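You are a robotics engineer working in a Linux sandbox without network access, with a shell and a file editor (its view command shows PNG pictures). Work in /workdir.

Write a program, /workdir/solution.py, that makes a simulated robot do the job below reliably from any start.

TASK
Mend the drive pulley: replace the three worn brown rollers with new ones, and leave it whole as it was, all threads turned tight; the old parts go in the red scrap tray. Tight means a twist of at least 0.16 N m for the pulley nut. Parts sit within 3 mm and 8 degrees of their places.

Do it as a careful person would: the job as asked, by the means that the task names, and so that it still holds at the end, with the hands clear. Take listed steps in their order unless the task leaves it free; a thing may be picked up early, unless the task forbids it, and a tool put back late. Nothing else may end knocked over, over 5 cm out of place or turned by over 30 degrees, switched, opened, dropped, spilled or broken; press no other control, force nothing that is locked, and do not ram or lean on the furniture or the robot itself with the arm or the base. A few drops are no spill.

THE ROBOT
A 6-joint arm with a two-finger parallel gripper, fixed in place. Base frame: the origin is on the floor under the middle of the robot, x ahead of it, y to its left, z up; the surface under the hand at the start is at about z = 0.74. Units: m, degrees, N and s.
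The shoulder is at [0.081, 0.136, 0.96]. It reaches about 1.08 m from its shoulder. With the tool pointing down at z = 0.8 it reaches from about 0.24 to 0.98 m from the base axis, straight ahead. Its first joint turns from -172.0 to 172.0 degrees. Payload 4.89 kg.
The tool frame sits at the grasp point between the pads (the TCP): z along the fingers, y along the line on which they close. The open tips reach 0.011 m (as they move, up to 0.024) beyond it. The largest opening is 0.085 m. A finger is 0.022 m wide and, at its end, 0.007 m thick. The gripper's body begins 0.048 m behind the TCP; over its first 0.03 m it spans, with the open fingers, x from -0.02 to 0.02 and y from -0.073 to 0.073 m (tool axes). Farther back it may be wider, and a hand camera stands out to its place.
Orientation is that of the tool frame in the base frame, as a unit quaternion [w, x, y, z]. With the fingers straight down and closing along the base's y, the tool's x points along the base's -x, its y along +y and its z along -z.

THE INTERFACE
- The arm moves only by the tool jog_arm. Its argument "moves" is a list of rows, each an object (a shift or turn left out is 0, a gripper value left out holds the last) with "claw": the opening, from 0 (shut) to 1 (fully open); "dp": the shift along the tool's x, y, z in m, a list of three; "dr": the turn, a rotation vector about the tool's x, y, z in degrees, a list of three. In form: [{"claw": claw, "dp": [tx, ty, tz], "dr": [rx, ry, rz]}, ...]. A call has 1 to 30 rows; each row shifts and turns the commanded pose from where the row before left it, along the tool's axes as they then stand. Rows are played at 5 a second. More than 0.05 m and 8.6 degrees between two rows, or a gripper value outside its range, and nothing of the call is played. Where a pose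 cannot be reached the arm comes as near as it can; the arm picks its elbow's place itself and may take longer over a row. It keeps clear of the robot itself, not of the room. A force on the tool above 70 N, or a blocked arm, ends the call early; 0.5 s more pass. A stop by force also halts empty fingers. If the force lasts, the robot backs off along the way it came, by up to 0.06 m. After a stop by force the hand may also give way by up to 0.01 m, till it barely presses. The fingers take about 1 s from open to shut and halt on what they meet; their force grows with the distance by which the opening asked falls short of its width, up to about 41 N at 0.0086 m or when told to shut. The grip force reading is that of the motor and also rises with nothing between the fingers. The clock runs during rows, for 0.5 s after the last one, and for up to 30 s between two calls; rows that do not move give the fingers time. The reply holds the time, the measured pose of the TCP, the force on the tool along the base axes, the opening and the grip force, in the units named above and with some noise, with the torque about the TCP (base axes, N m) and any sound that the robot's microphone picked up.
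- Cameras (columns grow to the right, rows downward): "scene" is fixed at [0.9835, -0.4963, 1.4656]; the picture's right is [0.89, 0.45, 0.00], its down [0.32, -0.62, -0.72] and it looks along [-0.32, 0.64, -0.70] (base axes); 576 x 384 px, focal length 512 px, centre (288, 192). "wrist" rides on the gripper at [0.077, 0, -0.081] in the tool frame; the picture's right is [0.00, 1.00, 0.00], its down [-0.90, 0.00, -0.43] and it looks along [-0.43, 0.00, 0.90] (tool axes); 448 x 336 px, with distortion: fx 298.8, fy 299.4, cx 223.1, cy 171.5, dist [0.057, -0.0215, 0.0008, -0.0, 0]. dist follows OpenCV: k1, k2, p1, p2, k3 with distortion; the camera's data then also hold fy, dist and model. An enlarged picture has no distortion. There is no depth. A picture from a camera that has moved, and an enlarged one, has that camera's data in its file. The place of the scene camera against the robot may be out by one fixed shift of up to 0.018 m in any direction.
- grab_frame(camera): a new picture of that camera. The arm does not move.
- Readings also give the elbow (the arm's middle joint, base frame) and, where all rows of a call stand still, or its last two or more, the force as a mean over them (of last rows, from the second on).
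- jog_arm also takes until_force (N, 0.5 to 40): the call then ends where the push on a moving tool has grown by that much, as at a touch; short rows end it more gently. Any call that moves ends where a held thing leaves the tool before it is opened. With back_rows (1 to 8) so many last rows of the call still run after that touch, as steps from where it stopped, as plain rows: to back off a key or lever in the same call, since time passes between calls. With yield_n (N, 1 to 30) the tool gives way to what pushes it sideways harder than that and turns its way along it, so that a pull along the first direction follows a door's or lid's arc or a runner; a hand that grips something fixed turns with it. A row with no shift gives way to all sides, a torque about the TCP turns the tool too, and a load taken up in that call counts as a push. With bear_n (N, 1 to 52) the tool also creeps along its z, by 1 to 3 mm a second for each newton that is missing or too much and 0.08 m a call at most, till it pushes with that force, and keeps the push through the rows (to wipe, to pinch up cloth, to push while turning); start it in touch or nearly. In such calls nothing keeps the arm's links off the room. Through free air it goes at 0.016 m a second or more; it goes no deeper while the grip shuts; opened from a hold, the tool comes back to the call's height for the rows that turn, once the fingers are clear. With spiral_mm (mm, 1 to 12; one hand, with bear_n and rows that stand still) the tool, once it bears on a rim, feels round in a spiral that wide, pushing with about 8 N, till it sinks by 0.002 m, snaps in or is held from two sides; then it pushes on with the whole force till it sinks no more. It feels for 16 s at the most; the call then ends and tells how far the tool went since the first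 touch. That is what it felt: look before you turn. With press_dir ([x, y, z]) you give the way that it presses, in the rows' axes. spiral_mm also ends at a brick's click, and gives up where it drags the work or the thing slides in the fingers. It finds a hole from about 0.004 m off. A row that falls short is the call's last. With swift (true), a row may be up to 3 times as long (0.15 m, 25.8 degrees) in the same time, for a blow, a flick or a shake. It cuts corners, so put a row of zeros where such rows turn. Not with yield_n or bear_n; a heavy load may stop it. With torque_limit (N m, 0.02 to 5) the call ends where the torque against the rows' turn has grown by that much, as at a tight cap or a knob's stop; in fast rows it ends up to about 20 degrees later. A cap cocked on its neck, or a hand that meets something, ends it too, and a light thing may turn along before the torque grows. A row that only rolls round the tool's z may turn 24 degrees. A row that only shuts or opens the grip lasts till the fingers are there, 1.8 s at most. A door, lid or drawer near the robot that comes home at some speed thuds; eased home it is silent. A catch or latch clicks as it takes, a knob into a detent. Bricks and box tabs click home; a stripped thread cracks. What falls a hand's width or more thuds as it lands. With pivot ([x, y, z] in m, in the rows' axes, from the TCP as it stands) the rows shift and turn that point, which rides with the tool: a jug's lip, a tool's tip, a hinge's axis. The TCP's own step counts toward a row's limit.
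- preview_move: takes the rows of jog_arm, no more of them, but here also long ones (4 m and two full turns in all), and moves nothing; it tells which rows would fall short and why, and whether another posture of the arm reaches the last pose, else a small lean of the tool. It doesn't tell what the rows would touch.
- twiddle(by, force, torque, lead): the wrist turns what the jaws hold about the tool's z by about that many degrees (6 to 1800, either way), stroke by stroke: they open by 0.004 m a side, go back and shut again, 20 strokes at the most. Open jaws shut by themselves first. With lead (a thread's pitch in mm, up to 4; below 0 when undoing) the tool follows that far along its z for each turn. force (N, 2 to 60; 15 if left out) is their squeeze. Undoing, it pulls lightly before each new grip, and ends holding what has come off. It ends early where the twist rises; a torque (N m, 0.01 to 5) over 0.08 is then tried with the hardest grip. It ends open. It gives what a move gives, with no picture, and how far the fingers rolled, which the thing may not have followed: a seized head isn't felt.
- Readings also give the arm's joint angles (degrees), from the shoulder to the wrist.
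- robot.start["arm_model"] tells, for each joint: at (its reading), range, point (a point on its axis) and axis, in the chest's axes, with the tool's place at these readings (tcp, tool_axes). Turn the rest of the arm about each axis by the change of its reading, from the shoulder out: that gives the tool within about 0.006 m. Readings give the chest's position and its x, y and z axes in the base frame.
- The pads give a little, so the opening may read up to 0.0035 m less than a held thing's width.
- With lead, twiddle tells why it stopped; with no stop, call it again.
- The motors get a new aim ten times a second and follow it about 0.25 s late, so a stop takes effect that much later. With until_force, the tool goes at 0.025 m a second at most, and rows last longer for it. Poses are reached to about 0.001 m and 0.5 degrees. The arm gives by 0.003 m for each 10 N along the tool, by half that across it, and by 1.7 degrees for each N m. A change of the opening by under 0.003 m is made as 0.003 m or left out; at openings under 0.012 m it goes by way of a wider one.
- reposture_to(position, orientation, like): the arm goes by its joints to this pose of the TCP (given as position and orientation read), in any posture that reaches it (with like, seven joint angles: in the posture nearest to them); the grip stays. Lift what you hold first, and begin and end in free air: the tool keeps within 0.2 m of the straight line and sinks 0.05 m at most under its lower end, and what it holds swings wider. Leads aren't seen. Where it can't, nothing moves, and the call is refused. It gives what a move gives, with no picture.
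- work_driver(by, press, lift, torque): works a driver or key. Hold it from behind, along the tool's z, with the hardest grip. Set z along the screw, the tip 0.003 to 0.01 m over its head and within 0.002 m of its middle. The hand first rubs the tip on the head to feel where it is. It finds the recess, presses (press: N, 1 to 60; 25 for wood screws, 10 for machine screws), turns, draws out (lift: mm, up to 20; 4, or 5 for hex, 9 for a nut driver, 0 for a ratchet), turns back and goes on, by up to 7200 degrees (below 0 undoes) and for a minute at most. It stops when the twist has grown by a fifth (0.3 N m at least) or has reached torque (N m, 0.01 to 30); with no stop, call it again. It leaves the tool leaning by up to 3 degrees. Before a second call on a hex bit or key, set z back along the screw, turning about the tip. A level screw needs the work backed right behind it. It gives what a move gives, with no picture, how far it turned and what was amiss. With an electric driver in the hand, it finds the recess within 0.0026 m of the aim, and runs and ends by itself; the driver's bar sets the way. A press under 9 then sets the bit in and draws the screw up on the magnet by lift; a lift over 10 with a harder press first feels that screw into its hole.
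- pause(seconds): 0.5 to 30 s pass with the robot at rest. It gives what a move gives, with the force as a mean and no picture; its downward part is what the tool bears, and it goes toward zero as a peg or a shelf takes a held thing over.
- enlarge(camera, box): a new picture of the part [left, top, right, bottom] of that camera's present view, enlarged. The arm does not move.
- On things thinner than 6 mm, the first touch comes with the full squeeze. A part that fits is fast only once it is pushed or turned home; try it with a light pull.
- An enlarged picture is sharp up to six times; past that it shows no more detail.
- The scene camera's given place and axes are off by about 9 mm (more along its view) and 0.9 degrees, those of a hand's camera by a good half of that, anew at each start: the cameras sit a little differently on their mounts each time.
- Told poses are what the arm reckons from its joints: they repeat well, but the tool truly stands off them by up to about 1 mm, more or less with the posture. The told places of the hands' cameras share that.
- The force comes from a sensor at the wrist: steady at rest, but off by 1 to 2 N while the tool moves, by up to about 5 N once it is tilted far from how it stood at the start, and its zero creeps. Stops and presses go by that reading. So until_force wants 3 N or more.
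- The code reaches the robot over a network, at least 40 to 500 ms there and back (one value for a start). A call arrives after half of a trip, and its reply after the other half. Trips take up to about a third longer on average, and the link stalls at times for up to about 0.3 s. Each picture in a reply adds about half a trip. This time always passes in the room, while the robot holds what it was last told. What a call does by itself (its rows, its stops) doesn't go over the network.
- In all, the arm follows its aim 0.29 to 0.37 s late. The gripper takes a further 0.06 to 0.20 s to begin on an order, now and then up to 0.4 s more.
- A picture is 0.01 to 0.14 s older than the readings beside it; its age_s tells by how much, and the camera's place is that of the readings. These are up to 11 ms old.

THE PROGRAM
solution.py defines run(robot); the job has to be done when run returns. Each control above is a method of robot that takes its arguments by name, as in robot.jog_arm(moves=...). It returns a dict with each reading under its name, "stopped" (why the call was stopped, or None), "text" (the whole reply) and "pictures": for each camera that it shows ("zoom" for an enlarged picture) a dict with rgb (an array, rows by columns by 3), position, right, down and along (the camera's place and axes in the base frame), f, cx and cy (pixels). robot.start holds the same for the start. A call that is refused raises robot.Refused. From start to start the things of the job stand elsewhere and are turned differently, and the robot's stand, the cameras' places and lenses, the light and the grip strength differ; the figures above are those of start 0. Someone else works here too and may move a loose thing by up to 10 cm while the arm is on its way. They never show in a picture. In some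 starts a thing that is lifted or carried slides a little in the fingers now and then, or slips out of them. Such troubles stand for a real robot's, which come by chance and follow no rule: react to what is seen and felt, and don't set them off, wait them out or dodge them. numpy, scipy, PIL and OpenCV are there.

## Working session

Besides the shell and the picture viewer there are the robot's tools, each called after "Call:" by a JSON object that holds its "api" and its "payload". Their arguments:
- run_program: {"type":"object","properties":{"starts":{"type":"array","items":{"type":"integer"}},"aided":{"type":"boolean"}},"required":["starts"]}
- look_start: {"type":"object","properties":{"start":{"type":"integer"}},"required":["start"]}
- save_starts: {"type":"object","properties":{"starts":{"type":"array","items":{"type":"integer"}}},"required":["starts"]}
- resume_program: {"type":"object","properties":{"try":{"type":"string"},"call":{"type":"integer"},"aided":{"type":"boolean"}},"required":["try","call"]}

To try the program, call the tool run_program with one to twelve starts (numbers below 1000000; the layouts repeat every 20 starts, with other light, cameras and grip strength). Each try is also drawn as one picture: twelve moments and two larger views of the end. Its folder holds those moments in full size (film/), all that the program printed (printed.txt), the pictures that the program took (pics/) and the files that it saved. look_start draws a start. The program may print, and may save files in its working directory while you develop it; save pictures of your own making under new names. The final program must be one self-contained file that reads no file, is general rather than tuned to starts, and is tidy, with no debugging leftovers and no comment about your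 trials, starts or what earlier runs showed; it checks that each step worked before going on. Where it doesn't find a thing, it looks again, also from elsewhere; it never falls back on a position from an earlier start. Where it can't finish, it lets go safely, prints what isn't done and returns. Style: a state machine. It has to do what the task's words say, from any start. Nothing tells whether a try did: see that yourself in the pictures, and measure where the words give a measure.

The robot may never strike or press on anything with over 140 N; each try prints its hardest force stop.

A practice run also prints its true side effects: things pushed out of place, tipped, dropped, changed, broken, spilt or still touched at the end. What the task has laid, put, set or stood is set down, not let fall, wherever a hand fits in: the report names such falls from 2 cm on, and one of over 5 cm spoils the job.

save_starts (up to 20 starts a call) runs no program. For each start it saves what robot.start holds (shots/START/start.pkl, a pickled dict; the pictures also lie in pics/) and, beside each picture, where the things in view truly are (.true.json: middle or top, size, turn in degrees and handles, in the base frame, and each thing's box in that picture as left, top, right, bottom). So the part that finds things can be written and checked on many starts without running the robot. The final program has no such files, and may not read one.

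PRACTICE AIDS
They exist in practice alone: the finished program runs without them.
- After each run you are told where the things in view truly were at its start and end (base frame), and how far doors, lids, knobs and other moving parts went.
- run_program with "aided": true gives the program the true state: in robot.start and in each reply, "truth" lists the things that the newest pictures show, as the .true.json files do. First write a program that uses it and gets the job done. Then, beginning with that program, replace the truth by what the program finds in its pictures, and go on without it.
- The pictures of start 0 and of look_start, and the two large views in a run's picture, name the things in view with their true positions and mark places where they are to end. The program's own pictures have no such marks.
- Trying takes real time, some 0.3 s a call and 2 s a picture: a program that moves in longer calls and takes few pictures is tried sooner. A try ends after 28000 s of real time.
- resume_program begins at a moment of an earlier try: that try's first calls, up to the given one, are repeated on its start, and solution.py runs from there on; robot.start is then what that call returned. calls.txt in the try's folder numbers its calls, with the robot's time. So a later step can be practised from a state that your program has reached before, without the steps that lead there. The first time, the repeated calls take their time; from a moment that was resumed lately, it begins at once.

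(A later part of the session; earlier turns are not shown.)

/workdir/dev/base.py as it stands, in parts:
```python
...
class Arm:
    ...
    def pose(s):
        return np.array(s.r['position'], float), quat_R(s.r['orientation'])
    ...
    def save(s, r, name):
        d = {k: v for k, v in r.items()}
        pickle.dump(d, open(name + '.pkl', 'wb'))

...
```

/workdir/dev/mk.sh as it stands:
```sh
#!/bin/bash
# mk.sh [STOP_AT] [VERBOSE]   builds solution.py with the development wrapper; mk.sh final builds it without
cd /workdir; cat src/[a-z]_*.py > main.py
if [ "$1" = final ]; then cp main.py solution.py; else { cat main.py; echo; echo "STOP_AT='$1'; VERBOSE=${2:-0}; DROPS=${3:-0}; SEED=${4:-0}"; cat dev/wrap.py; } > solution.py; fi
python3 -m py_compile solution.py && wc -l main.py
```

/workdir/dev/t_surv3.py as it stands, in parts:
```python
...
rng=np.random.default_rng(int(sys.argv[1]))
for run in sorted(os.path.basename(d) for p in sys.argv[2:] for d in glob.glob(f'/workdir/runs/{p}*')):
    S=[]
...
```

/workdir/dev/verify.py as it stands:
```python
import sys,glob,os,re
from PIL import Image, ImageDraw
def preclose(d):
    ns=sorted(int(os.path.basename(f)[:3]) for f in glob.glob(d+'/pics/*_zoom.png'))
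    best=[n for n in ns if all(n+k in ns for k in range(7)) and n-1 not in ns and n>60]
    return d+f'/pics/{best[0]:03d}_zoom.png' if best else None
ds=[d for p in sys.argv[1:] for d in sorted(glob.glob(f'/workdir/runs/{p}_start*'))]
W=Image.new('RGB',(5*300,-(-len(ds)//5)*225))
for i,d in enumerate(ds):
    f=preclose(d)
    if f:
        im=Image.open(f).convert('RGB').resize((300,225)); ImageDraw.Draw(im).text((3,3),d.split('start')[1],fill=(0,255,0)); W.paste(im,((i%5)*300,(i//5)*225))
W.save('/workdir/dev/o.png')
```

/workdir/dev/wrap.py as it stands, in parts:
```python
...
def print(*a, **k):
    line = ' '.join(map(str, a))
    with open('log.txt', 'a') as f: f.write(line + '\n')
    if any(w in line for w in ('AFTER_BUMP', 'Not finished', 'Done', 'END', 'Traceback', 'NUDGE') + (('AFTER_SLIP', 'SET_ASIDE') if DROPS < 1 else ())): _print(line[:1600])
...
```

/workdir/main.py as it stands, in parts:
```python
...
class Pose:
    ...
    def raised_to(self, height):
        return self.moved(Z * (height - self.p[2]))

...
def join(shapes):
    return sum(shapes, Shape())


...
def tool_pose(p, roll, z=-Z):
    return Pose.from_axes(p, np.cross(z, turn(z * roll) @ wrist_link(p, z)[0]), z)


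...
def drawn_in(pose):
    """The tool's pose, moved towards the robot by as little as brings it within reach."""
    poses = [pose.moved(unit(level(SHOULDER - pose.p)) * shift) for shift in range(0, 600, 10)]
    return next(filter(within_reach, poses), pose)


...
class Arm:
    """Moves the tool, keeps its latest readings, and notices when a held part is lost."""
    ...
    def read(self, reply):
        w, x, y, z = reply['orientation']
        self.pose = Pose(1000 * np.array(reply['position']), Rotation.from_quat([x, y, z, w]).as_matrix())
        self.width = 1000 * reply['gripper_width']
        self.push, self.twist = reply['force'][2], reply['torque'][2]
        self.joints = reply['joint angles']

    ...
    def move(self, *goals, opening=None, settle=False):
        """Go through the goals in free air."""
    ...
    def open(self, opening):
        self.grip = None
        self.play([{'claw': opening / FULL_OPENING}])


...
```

View /workdir/dev/o.png

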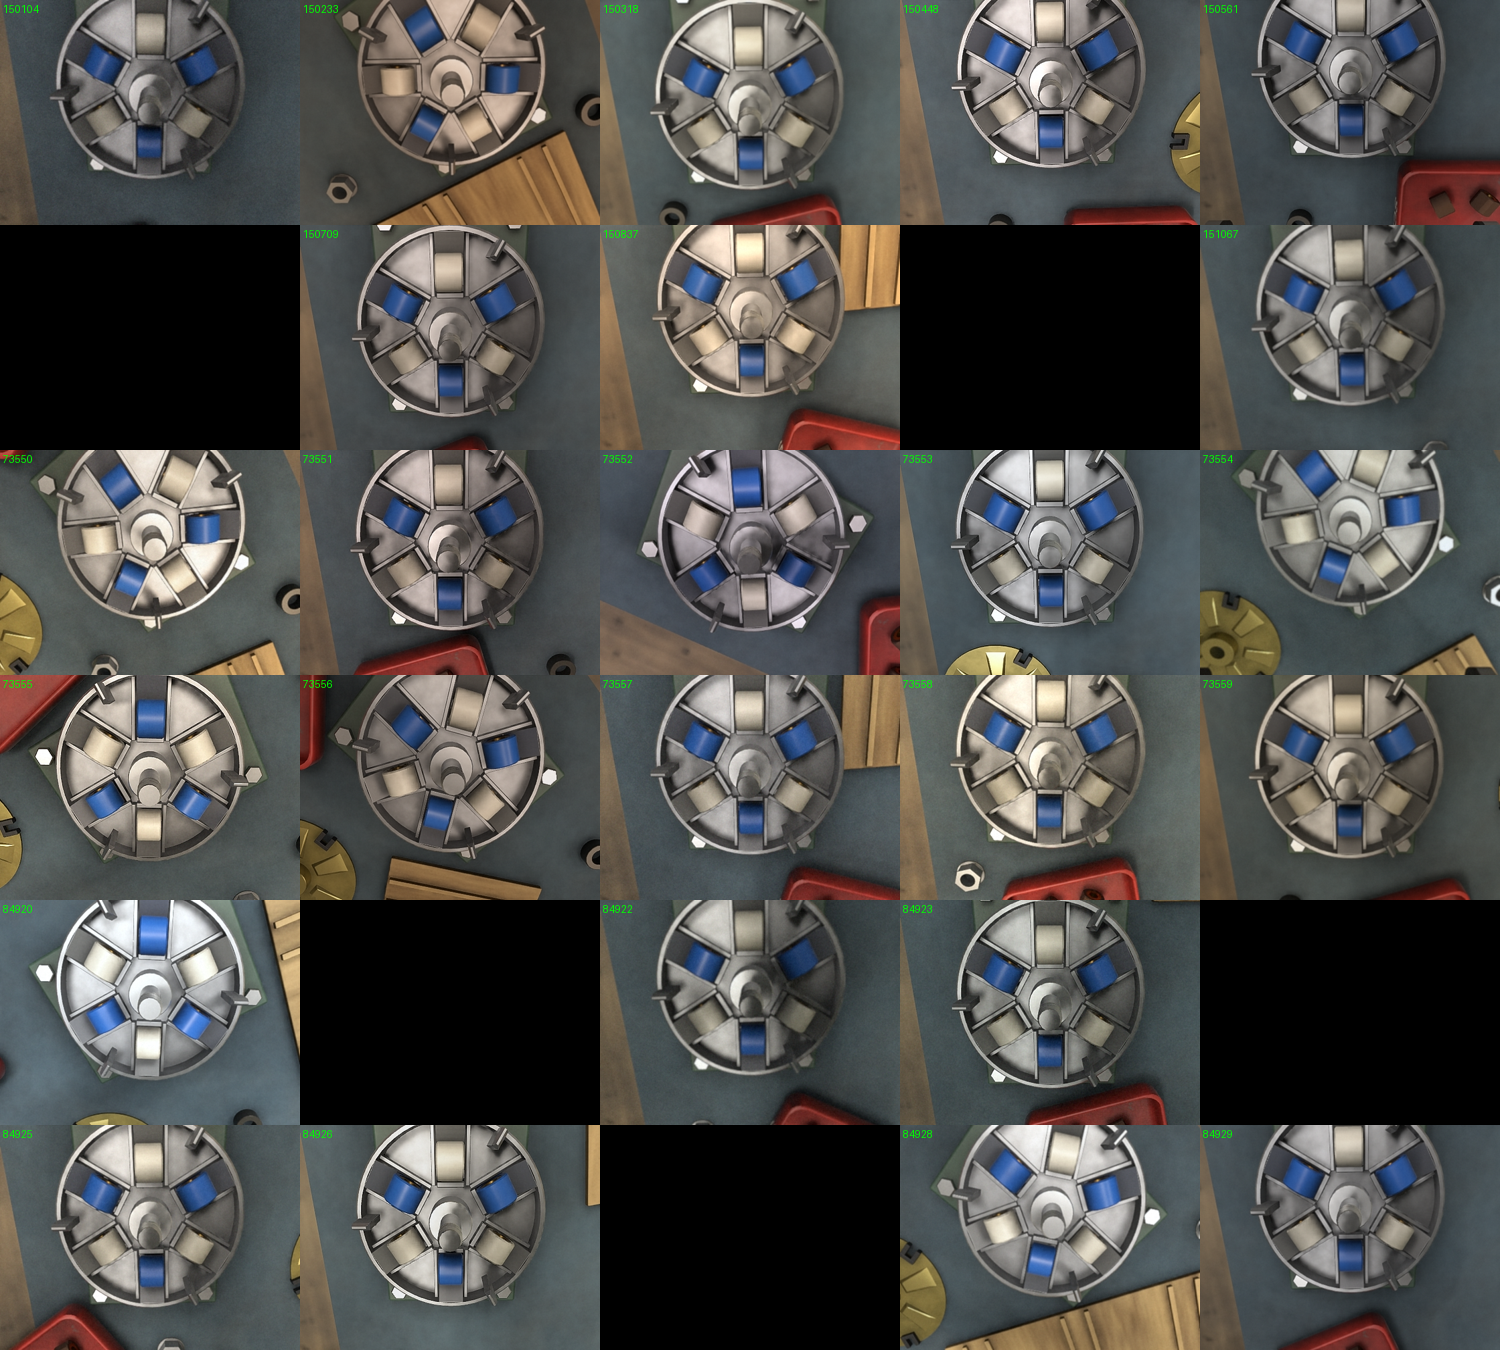

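View /workdir/runs/051_start150233/film.png

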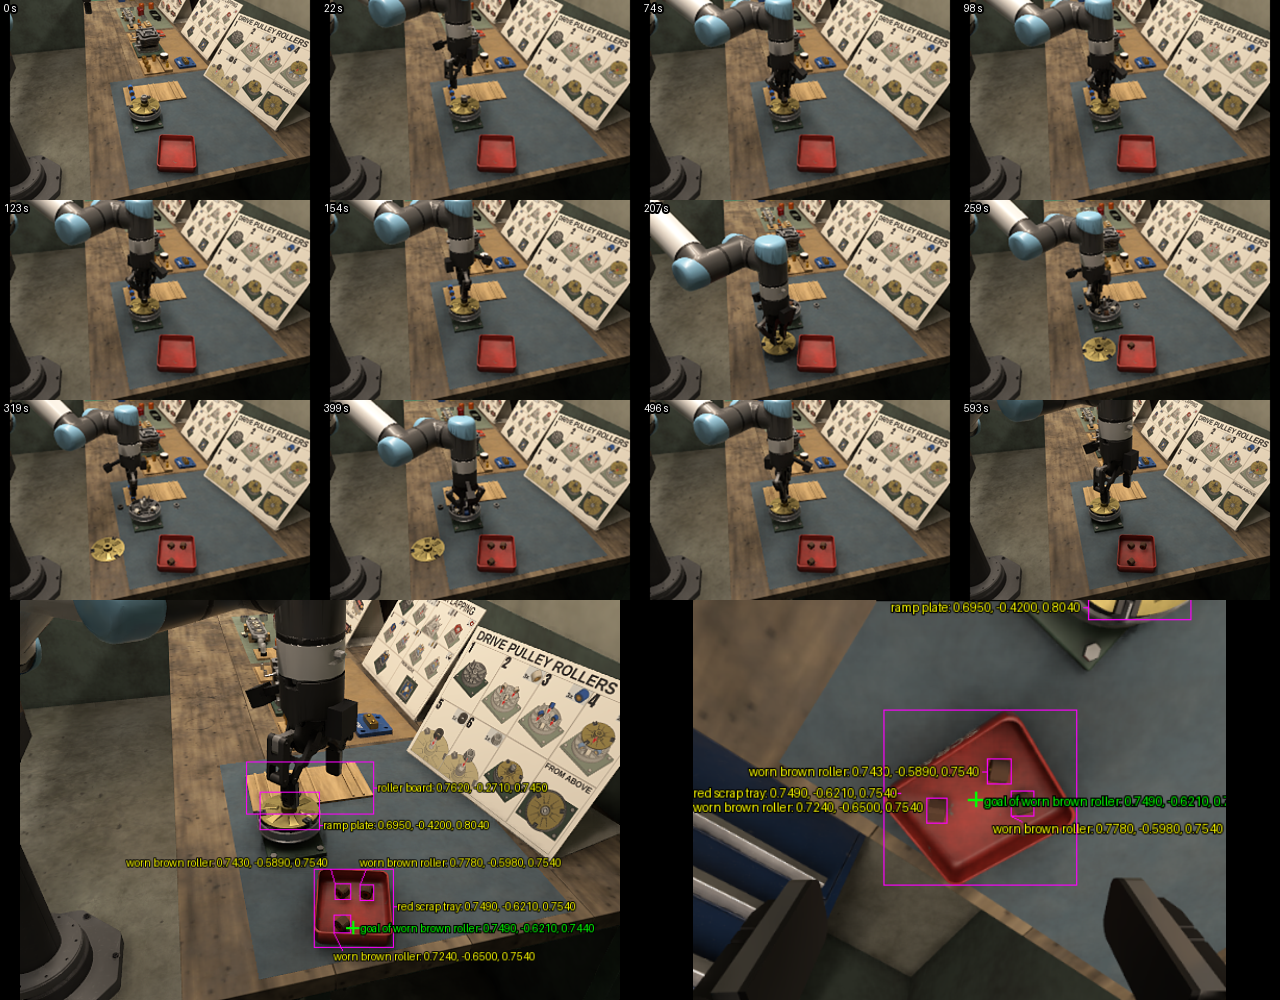

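```bash
cd /workdir; for d in 051_start150686 051_start150942 047_start84921 047_start84927; do echo $d; ls runs/$d/pics | grep zoom.png | cut -c1-3 | tr '\n' ' '; echo; grep enlarge runs/$d/calls.txt | awk '{printf "%s ", $1}' | tail -c 260; echo; done; cat dev/probe.py; tail -2 runs/051_start150233/calls.txt; tail -2 runs/051_start151067/calls.txt
```

```text
051_start150686
003 006 009 011 014 016 019 021 028 099 103 114 118 129 132 135 136 138 145 152 155 162 169 172 179 185 189 190 192 194 200 205 207 208 211 213 219 225 227 228 230 232 240 245 247 248 249 250 252 253 254 256 258 264 270 272 274 280 286 288 290 296 351 
3 5 7 9 11 13 15 17 22 77 80 90 93 103 106 108 109 111 117 123 126 132 138 141 147 153 156 157 159 161 166 171 173 174 176 178 184 189 191 192 194 196 203 208 210 211 212 213 214 215 216 218 220 226 231 233 235 241 246 248 250 256 307 
051_start150942
003 006 009 011 014 016 019 021 028 098 102 114 117 129 132 134 135 138 144 145 152 156 163 169 173 179 180 181 188 191 192 195 197 203 209 211 212 214 215 218 224 230 232 234 235 237 239 246 251 253 254 255 257 258 259 260 262 264 270 276 278 280 286 292 294 296 299 300 301 304 306 307 308 310 312 318 374 
 93 103 106 108 109 111 117 118 124 127 133 139 142 148 149 150 156 159 160 162 164 170 175 177 178 180 181 183 189 194 196 198 199 201 203 209 214 216 217 218 219 220 221 222 224 226 232 237 239 241 247 252 254 256 259 260 261 263 265 266 267 269 271 277 329 
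047_start84921
003 006 009 011 014 016 019 021 028 099 103 114 118 129 132 135 136 138 145 152 155 162 169 172 179 185 189 190 192 193 195 202 207 209 210 213 214 216 222 228 230 232 233 235 237 244 249 251 252 253 255 256 257 258 260 262 268 274 276 278 284 290 292 294 300 357 
3 5 7 9 11 13 15 17 22 78 81 91 94 104 107 109 110 112 118 124 127 133 139 142 148 154 157 158 160 161 163 169 174 176 177 179 180 182 188 193 195 197 198 200 202 208 213 215 216 217 218 219 220 221 223 225 231 236 238 240 246 251 253 255 261 314 
047_start84927
003 006 009 011 014 016 019 021 028 099 102 114 117 129 132 134 135 138 144 151 154 161 168 171 178 185 188 189 191 193 201 203 210 215 218 219 221 223 229 235 237 239 240 242 244 251 256 258 259 260 261 263 264 265 267 269 277 278 281 287 293 295 297 303 309 311 313 319 374 
3 5 7 9 11 13 15 17 22 78 81 91 94 104 107 109 110 112 118 124 127 133 139 142 148 154 157 158 160 162 169 171 177 182 184 185 187 189 195 200 202 204 205 207 209 215 220 222 223 224 225 226 227 228 230 232 240 241 243 249 254 256 258 264 269 271 273 279 330 


def run(robot):
    arm = Arm(robot)
    def show(tag, pic=True):
        r = robot.pause(seconds=0.5); arm.read(r)
        s = f"{tag}: p {arm.pose.p.round(1)} z {arm.pose.z.round(3)} roll {roll_of(arm.pose):.0f} F {r['force']} T {r['torque']} w {arm.width:.1f}"
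        if pic:
            t = robot.grab_frame(camera='wrist').get('truth') or []
            s += ' ' + '; '.join(f"{q['name'][:6]} {q['centre']} {q['yaw']} {q['tilt']}" for q in t if q['name'] in ('pulley nut', 'spacer ring'))
        print(s)
    arm.grip = arm.width
    show('rest')
    arm.play([{'dp': [0, 0, 0.001]}]); show('pressed')
    for k in range(5):
        arm.play(screw_rows(min(60, 166 - roll_of(arm.pose)), 8, Z)); show('turned')
    for k in range(3):
        arm.play([{'dp': [0, 0, -0.002]}] + still(1)); show('pulled')
313 590.6 s enlarge
314 593.1 s jog_arm
312 582.2 s enlarge
313 584.6 s jog_arm
```

```bash
cd /workdir; python3 - <<'E'
import re
s=open('dev/verify.py').read()
s=s.replace('''    best=[n for n in ns if all(n+k in ns for k in range(7)) and n-1 not in ns and n>60]
''','''    cs=[int(l.split()[0]) for l in open(d+'/calls.txt') if 'enlarge' in l]
    best=[ns[i] for i,n in enumerate(cs) if all(n+k in cs for k in range(7)) and n-1 not in cs and n>60][::-1]
''').replace("runs/{p}_start*","runs/{p}*")
open('dev/verify.py','w').write(s)
E
python3 dev/verify.py 051_start150686 051_start150942 047_start84921 047_start84927
cat > dev/probe_end.py <<'E'


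def run(robot):
    arm = Arm(robot)
    arm.move(drawn_in(arm.pose.raised_to(1100)))
    arm.move(tool_pose(np.array([450.0, -150.0, 1100.0]), 0))
    t = robot.grab_frame(camera='scene').get('truth') or []
    print('; '.join(f"{q['name']} {q.get('centre')} tilt {q.get('tilt')}" for q in t if q['name'] in ('pulley nut', 'spacer ring', 'ramp plate')))
E
cat main.py dev/probe_end.py > solution.py
```

```text
(no output)
```

View /workdir/dev/o.png

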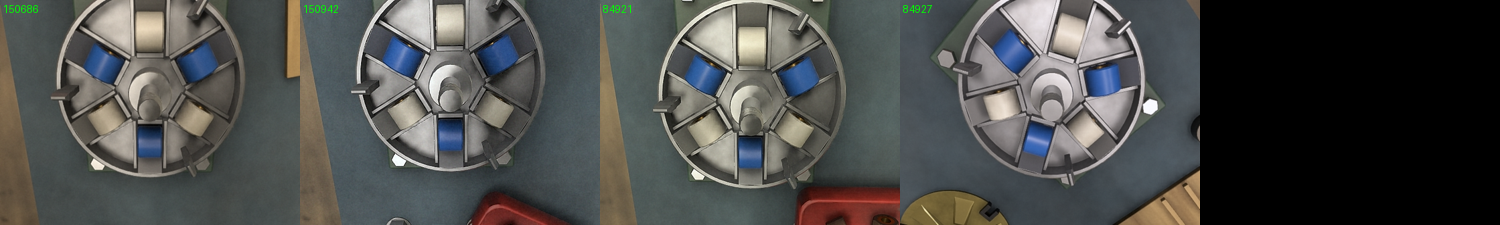

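Call:
{"api": "resume_program", "payload": {"try": "051_start150233", "call": 314, "aided": true}}

```text
start 150233: the program ran to its end; ended at 598 s after 3 calls; force stops 0; side effects: none; picture: runs/052_start150233/film.png
truly, at the start (base frame, m): new blue roller middle [0.673, -0.225, 0.756], turned 179.0 degrees; new blue roller middle [0.672, -0.269, 0.756], turned 179.0 degrees; new blue roller middle [0.671, -0.313, 0.756], turned 179.0 degrees; ramp plate middle [0.695, -0.42, 0.804], turned -90.0 degrees; spacer ring middle [0.695, -0.42, 0.817], turned -90.0 degrees; pulley nut middle [0.695, -0.42, 0.829], turned -90.0 degrees; red scrap tray top [0.749, -0.621, 0.744], turned -108.0 degrees; brass thumb nut middle [0.778, -0.097, 0.764], turned -90.0 degrees; brass thumb nut middle [0.778, -0.047, 0.764], turned -90.0 degrees; roller board middle [0.762, -0.271, 0.745], turned -91.0 degrees; brass thumb nut middle [0.778, 0.003, 0.764], turned -90.0 degrees; brass thumb nut middle [0.828, 0.003, 0.764], turned -90.0 degrees
truly, at the end (base frame, m): ramp plate middle [0.695, -0.42, 0.804], turned -90.0 degrees; spacer ring middle [0.695, -0.42, 0.817], turned -91.0 degrees; pulley nut middle [0.695, -0.42, 0.829], turned 131.0 degrees; worn brown roller middle [0.778, -0.598, 0.754], turned -30.0 degrees; worn brown roller middle [0.743, -0.589, 0.754], turned -60.0 degrees; worn brown roller middle [0.724, -0.65, 0.754], turned 119.0 degrees; red scrap tray top [0.749, -0.621, 0.744], turned -108.0 degrees
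ramp plate [0.695, -0.42, 0.804] tilt 0; spacer ring [0.695, -0.42, 0.817] tilt 0; pulley nut [0.695, -0.42, 0.829] tilt 0
```

Call:
{"api": "resume_program", "payload": {"try": "051_start151067", "call": 313, "aided": true}}

```text
start 151067: the program ran to its end; ended at 590 s after 3 calls; force stops 0; side effects: none; picture: runs/053_start151067/film.png
truly, at the start (base frame, m): new blue roller middle [0.539, -0.28, 0.756], turned 176.0 degrees; new blue roller middle [0.536, -0.323, 0.756], turned 176.0 degrees; new blue roller middle [0.533, -0.367, 0.756], turned 176.0 degrees; ramp plate middle [0.545, -0.52, 0.804], turned -90.0 degrees; spacer ring middle [0.545, -0.52, 0.817], turned -90.0 degrees; pulley nut middle [0.545, -0.52, 0.829], turned -90.0 degrees; red scrap tray top [0.499, -0.714, 0.744], turned -97.0 degrees; red scrap tray middle [0.499, -0.714, 0.754], turned -97.0 degrees; roller board middle [0.626, -0.329, 0.745], turned -94.0 degrees
truly, at the end (base frame, m): ramp plate middle [0.544, -0.52, 0.804], turned -90.0 degrees; spacer ring middle [0.545, -0.519, 0.817], turned -81.0 degrees; pulley nut middle [0.545, -0.52, 0.829], turned 72.0 degrees; worn brown roller middle [0.481, -0.715, 0.754], turned -90.0 degrees; worn brown roller middle [0.486, -0.682, 0.754], turned -60.0 degrees; worn brown roller middle [0.519, -0.683, 0.754], turned 150.0 degrees; red scrap tray top [0.499, -0.714, 0.744], turned -97.0 degrees; brass thumb nut middle [0.628, -0.147, 0.764], turned -90.0 degrees; brass thumb nut middle [0.628, -0.197, 0.764], turned -90.0 degrees; brass thumb nut middle [0.628, -0.097, 0.764], turned -90.0 degrees; brass thumb nut middle [0.678, -0.097, 0.764], turned -90.0 degrees; pressure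 gauge middle [0.721, -0.13, 0.77], turned -90.0 degrees; nut board middle [0.673, -0.146, 0.748], turned -90.0 degrees; yellow air inlet middle [0.721, -0.19, 0.766], turned -90.0 degrees; roller board middle [0.626, -0.329, 0.745], turned -94.0 degrees
ramp plate [0.544, -0.52, 0.804] tilt 0; spacer ring [0.545, -0.519, 0.817] tilt 0; pulley nut [0.545, -0.52, 0.829] tilt 0
```

```bash
cd /workdir; dev/mk.sh final; md5sum solution.py dev/final_051.py
```

```text
1680 main.py
167819554b290e05a9c476cb3c7f584b  solution.py
167819554b290e05a9c476cb3c7f584b  dev/final_051.py
```

Call:
{"api": "run_program", "payload": {"starts": [263100,263223,263345,263470,263591,263612,263734,263855,263976,264099]}}

```text
start 263100: the program ran to its end; ended at 571 s after 312 calls; force stops 0; side effects: none; picture: runs/054_start263100/film.png
truly, at the start (base frame, m): new blue roller middle [0.526, 0.21, 0.756], turned -140.0 degrees; new blue roller middle [0.554, 0.176, 0.756], turned -140.0 degrees; new blue roller middle [0.582, 0.142, 0.756], turned -140.0 degrees; white roller middle [0.625, 0.075, 0.786], turned 135.0 degrees; ramp plate middle [0.647, 0.053, 0.804], turned -45.0 degrees; spacer ring middle [0.647, 0.053, 0.817], turned -45.0 degrees; pulley nut middle [0.647, 0.053, 0.829], turned -45.0 degrees; worn brown roller middle [0.617, 0.045, 0.786], turned -165.0 degrees; red scrap tray top [0.77, -0.112, 0.744], turned -29.0 degrees
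truly, at the end (base frame, m): new blue roller middle [0.617, 0.045, 0.786], turned -165.0 degrees; white roller middle [0.625, 0.075, 0.786], turned 135.0 degrees; ramp plate middle [0.647, 0.053, 0.804], turned -46.0 degrees; spacer ring middle [0.647, 0.053, 0.817], turned -31.0 degrees; pulley nut middle [0.647, 0.053, 0.829], turned 113.0 degrees; worn brown roller middle [0.736, -0.113, 0.754], turned -30.0 degrees; worn brown roller middle [0.749, -0.079, 0.754], turned -30.0 degrees; worn brown roller middle [0.777, -0.095, 0.754], turned 150.0 degrees; red scrap tray top [0.77, -0.112, 0.744], turned -29.0 degrees; red scrap tray middle [0.77, -0.112, 0.754], turned -29.0 degrees
Done: the worn rollers are in the tray, the new ones are in, and the nut has 0.35 N m.

start 263223: the program ran to its end; ended at 651 s after 328 calls; force stops 0; side effects: none; picture: runs/054_start263223/film.png
truly, at the start (base frame, m): new blue roller middle [0.591, -0.255, 0.756], turned -180.0 degrees; new blue roller middle [0.591, -0.299, 0.756], turned -180.0 degrees; new blue roller middle [0.591, -0.343, 0.756], turned -180.0 degrees; ramp plate middle [0.495, -0.42, 0.804], turned -90.0 degrees; spacer ring middle [0.495, -0.42, 0.817], turned -90.0 degrees; pulley nut middle [0.495, -0.42, 0.829], turned -90.0 degrees; red scrap tray top [0.541, -0.564, 0.744], turned -74.0 degrees; brass thumb nut middle [0.578, -0.097, 0.764], turned -90.0 degrees; brass thumb nut middle [0.578, -0.047, 0.764], turned -90.0 degrees; roller board middle [0.681, -0.299, 0.745], turned -90.0 degrees
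truly, at the end (base frame, m): ramp plate middle [0.495, -0.42, 0.804], turned -90.0 degrees; spacer ring middle [0.495, -0.42, 0.817], turned -92.0 degrees; pulley nut middle [0.495, -0.42, 0.829], turned 71.0 degrees; worn brown roller middle [0.525, -0.572, 0.754], turned -60.0 degrees; worn brown roller middle [0.515, -0.539, 0.754], turned -60.0 degrees; worn brown roller middle [0.548, -0.528, 0.754], turned 120.0 degrees; red scrap tray top [0.541, -0.564, 0.744], turned -74.0 degrees; red scrap tray middle [0.541, -0.564, 0.754], turned -74.0 degrees; roller board middle [0.681, -0.299, 0.745], turned -90.0 degrees; drive pulley leaflet middle [0.945, -0.485, 0.873], turned -88.0 degrees
The ramp plate has slipped out of the fingers and will be taken anew.
Done: the worn rollers are in the tray, the new ones are in, and the nut has 0.29 N m.

start 263345: the program ran to its end; ended at 618 s after 321 calls; force stops 0; side effects: none; picture: runs/054_start263345/film.png
truly, at the start (base frame, m): new blue roller middle [0.568, -0.173, 0.756], turned 163.0 degrees; new blue roller middle [0.555, -0.215, 0.756], turned 163.0 degrees; new blue roller middle [0.542, -0.257, 0.756], turned 163.0 degrees; white roller middle [0.545, -0.339, 0.786], turned 90.0 degrees; ramp plate middle [0.545, -0.37, 0.804], turned -90.0 degrees; spacer ring middle [0.545, -0.37, 0.817], turned -90.0 degrees; pulley nut middle [0.545, -0.37, 0.829], turned -90.0 degrees; red scrap tray top [0.479, -0.52, 0.744], turned -54.0 degrees; red scrap tray middle [0.479, -0.52, 0.754], turned -54.0 degrees; roller board middle [0.641, -0.242, 0.745], turned -107.0 degrees
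truly, at the end (base frame, m): white roller middle [0.545, -0.339, 0.786], turned 89.0 degrees; ramp plate middle [0.545, -0.37, 0.804], turned -90.0 degrees; spacer ring middle [0.545, -0.369, 0.817], turned -92.0 degrees; pulley nut middle [0.545, -0.37, 0.829], turned 66.0 degrees; worn brown roller middle [0.463, -0.53, 0.754], turned -60.0 degrees; worn brown roller middle [0.443, -0.504, 0.754], turned -60.0 degrees; worn brown roller middle [0.472, -0.482, 0.754], turned 120.0 degrees; red scrap tray top [0.479, -0.52, 0.744], turned -54.0 degrees; red scrap tray middle [0.479, -0.52, 0.754], turned -54.0 degrees; roller board middle [0.641, -0.242, 0.745], turned -107.0 degrees
Done: the worn rollers are in the tray, the new ones are in, and the nut has 0.37 N m.

start 263470: the program ran to its end; ended at 546 s after 310 calls; force stops 0; side effects: none; picture: runs/054_start263470/film.png
truly, at the start (base frame, m): new blue roller middle [0.56, -0.126, 0.756], turned 172.0 degrees; new blue roller middle [0.553, -0.169, 0.756], turned 172.0 degrees; new blue roller middle [0.547, -0.213, 0.756], turned 172.0 degrees; ramp plate middle [0.545, -0.37, 0.804], turned -90.0 degrees; spacer ring middle [0.545, -0.37, 0.817], turned -90.0 degrees; pulley nut middle [0.545, -0.37, 0.829], turned -90.0 degrees; red scrap tray top [0.564, -0.528, 0.744], turned -71.0 degrees; red scrap tray middle [0.564, -0.528, 0.754], turned -71.0 degrees
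truly, at the end (base frame, m): ramp plate middle [0.544, -0.37, 0.804], turned -90.0 degrees; spacer ring middle [0.546, -0.37, 0.817], turned -90.0 degrees; pulley nut middle [0.545, -0.37, 0.829], turned 68.0 degrees; worn brown roller middle [0.582, -0.525, 0.754], turned -60.0 degrees; worn brown roller middle [0.538, -0.506, 0.754], turned -60.0 degrees; worn brown roller middle [0.569, -0.49, 0.754], turned 121.0 degrees; red scrap tray top [0.564, -0.528, 0.744], turned -71.0 degrees; red scrap tray middle [0.564, -0.528, 0.754], turned -71.0 degrees; roller board middle [0.642, -0.182, 0.745], turned -98.0 degrees
Done: the worn rollers are in the tray, the new ones are in, and the nut has 0.35 N m.

start 263591: the program ran to its end; ended at 680 s after 310 calls; force stops 0; side effects: none; picture: runs/054_start263591/film.png
truly, at the start (base frame, m): new blue roller middle [0.535, -0.268, 0.756], turned -175.0 degrees; new blue roller middle [0.539, -0.312, 0.756], turned -175.0 degrees; new blue roller middle [0.543, -0.356, 0.756], turned -175.0 degrees; ramp plate middle [0.545, -0.47, 0.804], turned -90.0 degrees; spacer ring middle [0.545, -0.47, 0.817], turned -90.0 degrees; pulley nut middle [0.545, -0.47, 0.829], turned -90.0 degrees; red scrap tray top [0.53, -0.623, 0.744], turned -73.0 degrees; brass thumb nut middle [0.628, -0.147, 0.764], turned -90.0 degrees; roller board middle [0.628, -0.304, 0.745], turned -85.0 degrees; brass thumb nut middle [0.628, -0.097, 0.764], turned -90.0 degrees; brass thumb nut middle [0.628, -0.047, 0.764], turned -90.0 degrees; yellow air inlet middle [0.721, -0.14, 0.766], turned -90.0 degrees; nut board middle [0.673, -0.096, 0.748], turned -90.0 degrees; brass thumb nut middle [0.678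, -0.047, 0.764], turned -90.0 degrees; pressure gauge middle [0.721, -0.08, 0.77], turned -90.0 degrees
truly, at the end (base frame, m): ramp plate middle [0.545, -0.47, 0.804], turned -90.0 degrees; spacer ring middle [0.544, -0.47, 0.817], turned -91.0 degrees; pulley nut middle [0.545, -0.47, 0.829], turned 69.0 degrees; worn brown roller middle [0.547, -0.616, 0.754], turned -60.0 degrees; worn brown roller middle [0.505, -0.6, 0.754], turned -60.0 degrees; worn brown roller middle [0.538, -0.585, 0.754], turned 120.0 degrees; red scrap tray top [0.53, -0.623, 0.744], turned -73.0 degrees; red scrap tray middle [0.53, -0.623, 0.754], turned -73.0 degrees; roller board middle [0.628, -0.304, 0.745], turned -85.0 degrees
Done: the worn rollers are in the tray, the new ones are in, and the nut has 0.29 N m.

start 263612: the program ran to its end; ended at 579 s after 308 calls; force stops 0; side effects: none; picture: runs/054_start263612/film.png
truly, at the start (base frame, m): new blue roller middle [0.629, 0.225, 0.756], turned -115.0 degrees; new blue roller middle [0.669, 0.206, 0.756], turned -115.0 degrees; new blue roller middle [0.709, 0.188, 0.756], turned -115.0 degrees; white roller middle [0.66, 0.11, 0.786], turned 135.0 degrees; ramp plate middle [0.682, 0.088, 0.804], turned -45.0 degrees; spacer ring middle [0.682, 0.088, 0.817], turned -45.0 degrees; pulley nut middle [0.682, 0.088, 0.829], turned -45.0 degrees; worn brown roller middle [0.652, 0.08, 0.786], turned -165.0 degrees; red scrap tray top [0.799, -0.05, 0.744], turned -11.0 degrees; brass thumb nut middle [0.513, 0.375, 0.764], turned -45.0 degrees; brass thumb nut middle [0.477, 0.411, 0.764], turned -45.0 degrees; brass thumb nut middle [0.442, 0.446, 0.764], turned -45.0 degrees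; brass thumb nut middle [0.477, 0.482, 0.764], turned -45.0 degrees; pressure gauge middle [0.531, 0.489, 0.77], turned -45.0 degrees; nut board middle [0.508, 0.443, 0.748], turned -45.0 degrees; yellow air inlet middle [0.573, 0.446, 0.766], turned -45.0 degrees
truly, at the end (base frame, m): new blue roller middle [0.652, 0.08, 0.786], turned 16.0 degrees; white roller middle [0.66, 0.11, 0.786], turned 135.0 degrees; ramp plate middle [0.682, 0.088, 0.804], turned -46.0 degrees; spacer ring middle [0.682, 0.088, 0.817], turned -31.0 degrees; pulley nut middle [0.682, 0.088, 0.829], turned 57.0 degrees; worn brown roller middle [0.763, -0.06, 0.754], turned -30.0 degrees; worn brown roller middle [0.769, -0.024, 0.754], turned -30.0 degrees; worn brown roller middle [0.794, -0.066, 0.754], turned 150.0 degrees; red scrap tray top [0.799, -0.05, 0.744], turned -11.0 degrees; red scrap tray middle [0.799, -0.05, 0.754], turned -11.0 degrees; roller board middle [0.706, 0.288, 0.745], turned -25.0 degrees
Done: the worn rollers are in the tray, the new ones are in, and the nut has 0.31 N m.

start 263734: the program ran to its end; ended at 590 s after 311 calls; force stops 0; side effects: none; picture: runs/054_start263734/film.png
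truly, at the start (base frame, m): new blue roller middle [0.565, -0.166, 0.756], turned 175.0 degrees; new blue roller middle [0.561, -0.21, 0.756], turned 175.0 degrees; new blue roller middle [0.558, -0.254, 0.756], turned 175.0 degrees; ramp plate middle [0.545, -0.42, 0.804], turned -90.0 degrees; spacer ring middle [0.545, -0.42, 0.817], turned -90.0 degrees; pulley nut middle [0.545, -0.42, 0.829], turned -90.0 degrees; red scrap tray top [0.574, -0.612, 0.744], turned -68.0 degrees; roller board middle [0.651, -0.217, 0.745], turned -95.0 degrees
truly, at the end (base frame, m): ramp plate middle [0.545, -0.419, 0.804], turned -90.0 degrees; spacer ring middle [0.545, -0.419, 0.817], turned -91.0 degrees; pulley nut middle [0.545, -0.42, 0.829], turned 66.0 degrees; worn brown roller middle [0.57, -0.652, 0.754], turned -60.0 degrees; worn brown roller middle [0.547, -0.592, 0.754], turned -60.0 degrees; worn brown roller middle [0.58, -0.578, 0.754], turned 120.0 degrees; red scrap tray top [0.574, -0.612, 0.744], turned -68.0 degrees; red scrap tray middle [0.574, -0.612, 0.754], turned -68.0 degrees
Done: the worn rollers are in the tray, the new ones are in, and the nut has 0.33 N m.

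start 263855: the program ran to its end; ended at 602 s after 309 calls; force stops 0; side effects: none; picture: runs/054_start263855/film.png
truly, at the start (base frame, m): new blue roller middle [0.575, 0.29, 0.756], turned -123.0 degrees; new blue roller middle [0.612, 0.266, 0.756], turned -123.0 degrees; new blue roller middle [0.649, 0.243, 0.756], turned -123.0 degrees; white roller middle [0.745, 0.129, 0.786], turned -105.0 degrees; ramp plate middle [0.753, 0.159, 0.804], turned -45.0 degrees; spacer ring middle [0.753, 0.159, 0.817], turned -45.0 degrees; pulley nut middle [0.753, 0.159, 0.829], turned -45.0 degrees; worn brown roller middle [0.723, 0.151, 0.786], turned -165.0 degrees; red scrap tray top [0.695, 0.05, 0.744], turned -36.0 degrees; red scrap tray middle [0.695, 0.05, 0.754], turned -36.0 degrees
truly, at the end (base frame, m): ramp plate middle [0.753, 0.158, 0.804], turned -45.0 degrees; spacer ring middle [0.752, 0.159, 0.817], turned -62.0 degrees; pulley nut middle [0.753, 0.159, 0.829], turned 178.0 degrees; worn brown roller middle [0.661, 0.054, 0.754], turned 0.0 degrees; worn brown roller middle [0.679, 0.083, 0.754], turned 30.0 degrees; worn brown roller middle [0.704, 0.064, 0.754], turned -180.0 degrees; red scrap tray top [0.695, 0.05, 0.744], turned -36.0 degrees; red scrap tray middle [0.695, 0.05, 0.754], turned -36.0 degrees; roller board middle [0.661, 0.342, 0.745], turned -33.0 degrees
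Done: the worn rollers are in the tray, the new ones are in, and the nut has 0.31 N m.

start 263976: the program ran to its end; ended at 575 s after 310 calls; force stops 0; side effects: none; picture: runs/054_start263976/film.png
truly, at the start (base frame, m): new blue roller middle [0.554, -0.337, 0.756], turned -149.0 degrees; new blue roller middle [0.577, -0.375, 0.756], turned -149.0 degrees; new blue roller middle [0.6, -0.413, 0.756], turned -149.0 degrees; white roller middle [0.495, -0.439, 0.786], turned 90.0 degrees; ramp plate middle [0.495, -0.47, 0.804], turned -90.0 degrees; spacer ring middle [0.495, -0.47, 0.817], turned -90.0 degrees; pulley nut middle [0.495, -0.47, 0.829], turned -90.0 degrees; worn brown roller middle [0.468, -0.454, 0.786], turned 150.0 degrees; red scrap tray top [0.554, -0.613, 0.744], turned -56.0 degrees
truly, at the end (base frame, m): new blue roller middle [0.468, -0.454, 0.786], turned -31.0 degrees; white roller middle [0.495, -0.439, 0.786], turned 90.0 degrees; ramp plate middle [0.495, -0.469, 0.804], turned -90.0 degrees; spacer ring middle [0.495, -0.47, 0.817], turned -91.0 degrees; pulley nut middle [0.495, -0.47, 0.829], turned 70.0 degrees; worn brown roller middle [0.54, -0.625, 0.754], turned -60.0 degrees; worn brown roller middle [0.52, -0.595, 0.754], turned -60.0 degrees; worn brown roller middle [0.553, -0.578, 0.754], turned 120.0 degrees; red scrap tray top [0.554, -0.613, 0.744], turned -56.0 degrees; red scrap tray middle [0.554, -0.613, 0.754], turned -56.0 degrees; roller board middle [0.654, -0.329, 0.745], turned -59.0 degrees; drive pulley leaflet middle [0.952, -0.515, 0.873], turned -103.0 degrees
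Done: the worn rollers are in the tray, the new ones are in, and the nut has 0.33 N m.

start 264099: the program ran to its end; ended at 570 s after 313 calls; force stops 0; side effects: none; picture: runs/054_start264099/film.png
truly, at the start (base frame, m): new blue roller middle [0.537, -0.166, 0.756], turned 170.0 degrees; new blue roller middle [0.53, -0.21, 0.756], turned 170.0 degrees; new blue roller middle [0.523, -0.253, 0.756], turned 170.0 degrees; ramp plate middle [0.545, -0.37, 0.804], turned -90.0 degrees; spacer ring middle [0.545, -0.37, 0.817], turned -90.0 degrees; pulley nut middle [0.545, -0.37, 0.829], turned -90.0 degrees; red scrap tray top [0.603, -0.538, 0.744], turned -72.0 degrees; brass thumb nut middle [0.628, -0.047, 0.764], turned -90.0 degrees; brass thumb nut middle [0.628, 0.003, 0.764], turned -90.0 degrees; brass thumb nut middle [0.628, 0.053, 0.764], turned -90.0 degrees; roller board middle [0.618, -0.225, 0.745], turned -100.0 degrees; brass thumb nut middle [0.678, 0.053, 0.764], turned -90.0 degrees; nut board middle [0.673, 0.004, 0.748], turned -90.0 degrees; pressure gauge middle [0.721, 0.02, 0.77], turned -90.0 degrees; yellow air inlet middle [0.721, -0.04, 0.766], turned -90.0 degrees
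truly, at the end (base frame, m): ramp plate middle [0.545, -0.37, 0.804], turned -90.0 degrees; spacer ring middle [0.544, -0.369, 0.817], turned -92.0 degrees; pulley nut middle [0.545, -0.37, 0.829], turned 69.0 degrees; worn brown roller middle [0.587, -0.545, 0.754], turned -60.0 degrees; worn brown roller middle [0.577, -0.515, 0.754], turned -60.0 degrees; worn brown roller middle [0.609, -0.499, 0.754], turned 120.0 degrees; red scrap tray top [0.603, -0.538, 0.744], turned -72.0 degrees; red scrap tray middle [0.603, -0.538, 0.754], turned -72.0 degrees; roller board middle [0.618, -0.225, 0.745], turned -100.0 degrees
Done: the worn rollers are in the tray, the new ones are in, and the nut has 0.31 N m.
```

```bash
cd /workdir; python3 dev/verify.py 054; python3 - <<'E'
from PIL import Image
a=Image.open('/workdir/dev/o.png'); fs=[Image.open(f'/workdir/runs/{d}/film.png').convert('RGB').crop((0,0,1280,600)) for d in ('051_start150942','054_start263345')]
W=Image.new('RGB',(1500,450+1200)); W.paste(a,(0,0))
for i,f in enumerate(fs): W.paste(f,(0,450+600*i))
W.save('/workdir/dev/o.png')
E
cat runs/051_start*/printed.txt runs/054_start*/printed.txt | sort | uniq -c; md5sum solution.py runs/054_start263100/solution.py runs/051_start150104/solution.py; grep -nE "open\(['\"]|pickle|truth|start [0-9]|trial" solution.py | head; sed -n 1,30p solution.py
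```

```text
      4 Done: the worn rollers are in the tray, the new ones are in, and the nut has 0.29 N m.
      1 Done: the worn rollers are in the tray, the new ones are in, and the nut has 0.30 N m.
      5 Done: the worn rollers are in the tray, the new ones are in, and the nut has 0.31 N m.
      4 Done: the worn rollers are in the tray, the new ones are in, and the nut has 0.33 N m.
      2 Done: the worn rollers are in the tray, the new ones are in, and the nut has 0.35 N m.
      1 Done: the worn rollers are in the tray, the new ones are in, and the nut has 0.36 N m.
      2 Done: the worn rollers are in the tray, the new ones are in, and the nut has 0.37 N m.
      1 Done: the worn rollers are in the tray, the new ones are in, and the nut has 0.38 N m.
      3 The ramp plate has slipped out of the fingers and will be taken anew.
167819554b290e05a9c476cb3c7f584b  solution.py
167819554b290e05a9c476cb3c7f584b  runs/054_start263100/solution.py
167819554b290e05a9c476cb3c7f584b  runs/051_start150104/solution.py
"""Renew the three worn rollers of a drive pulley.

The job is a list of steps, each of which takes one part to one goal.  A state machine works them off: it finds the
part in the wrist camera's pictures by fitting the part's edges, takes it, sets it down by touch and checks the result.
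Lengths are in mm and angles in degrees; only Arm and Eyes speak the robot's own units.
"""
import math
from contextlib import suppress
from dataclasses import dataclass
from itertools import product

import cv2
import numpy as np
from scipy.spatial.distance import cdist
from scipy.spatial.transform import Rotation

X, Y, Z = np.eye(3)


# ---------------------------------------------------------------------------------------------------------- geometry

def length(vector):
    return float(np.linalg.norm(vector))


def unit(vector):
    return vector / (length(vector) + 1e-12)


def level(vector):
```

View /workdir/dev/o.png

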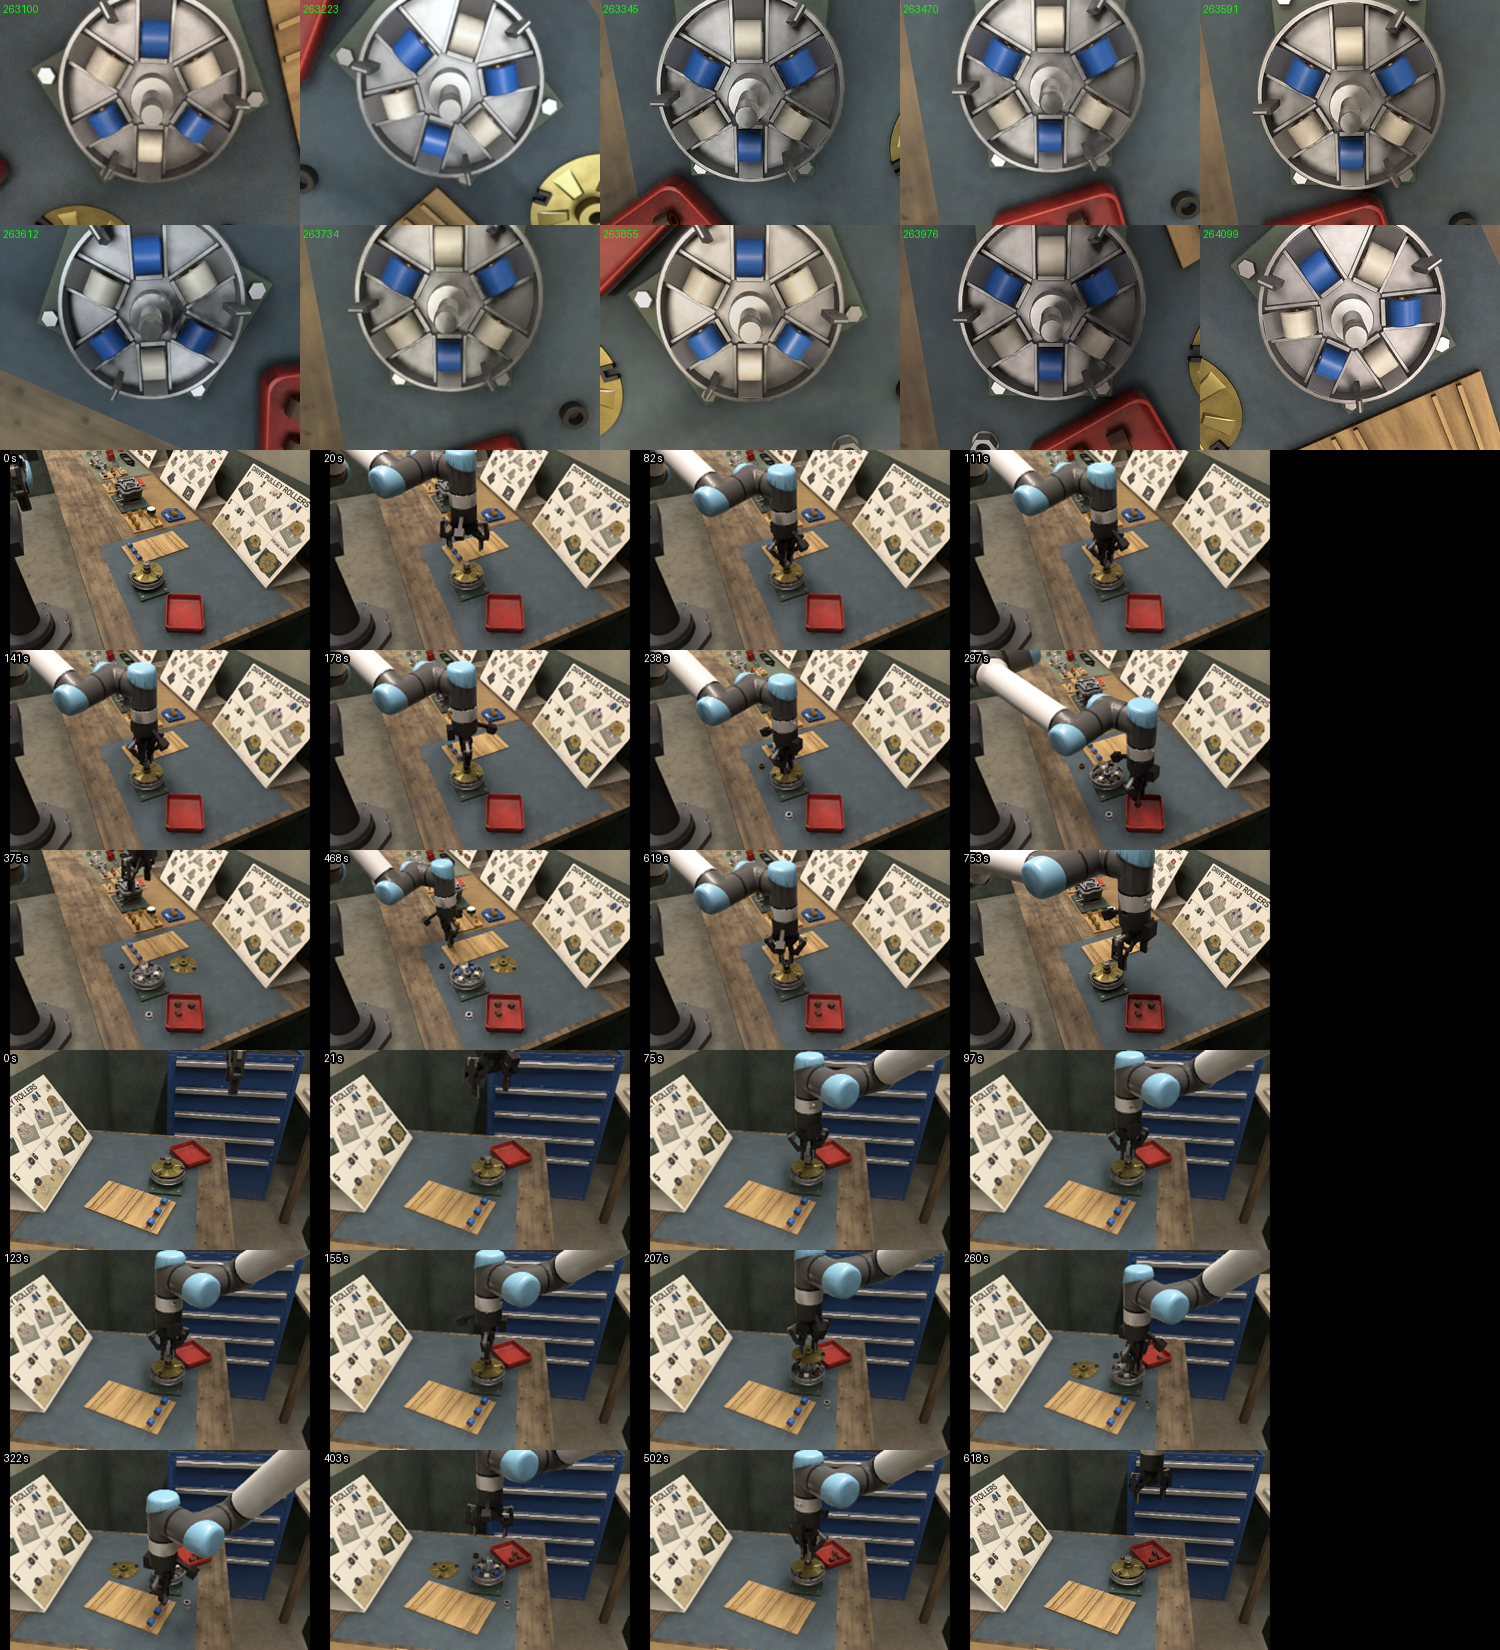

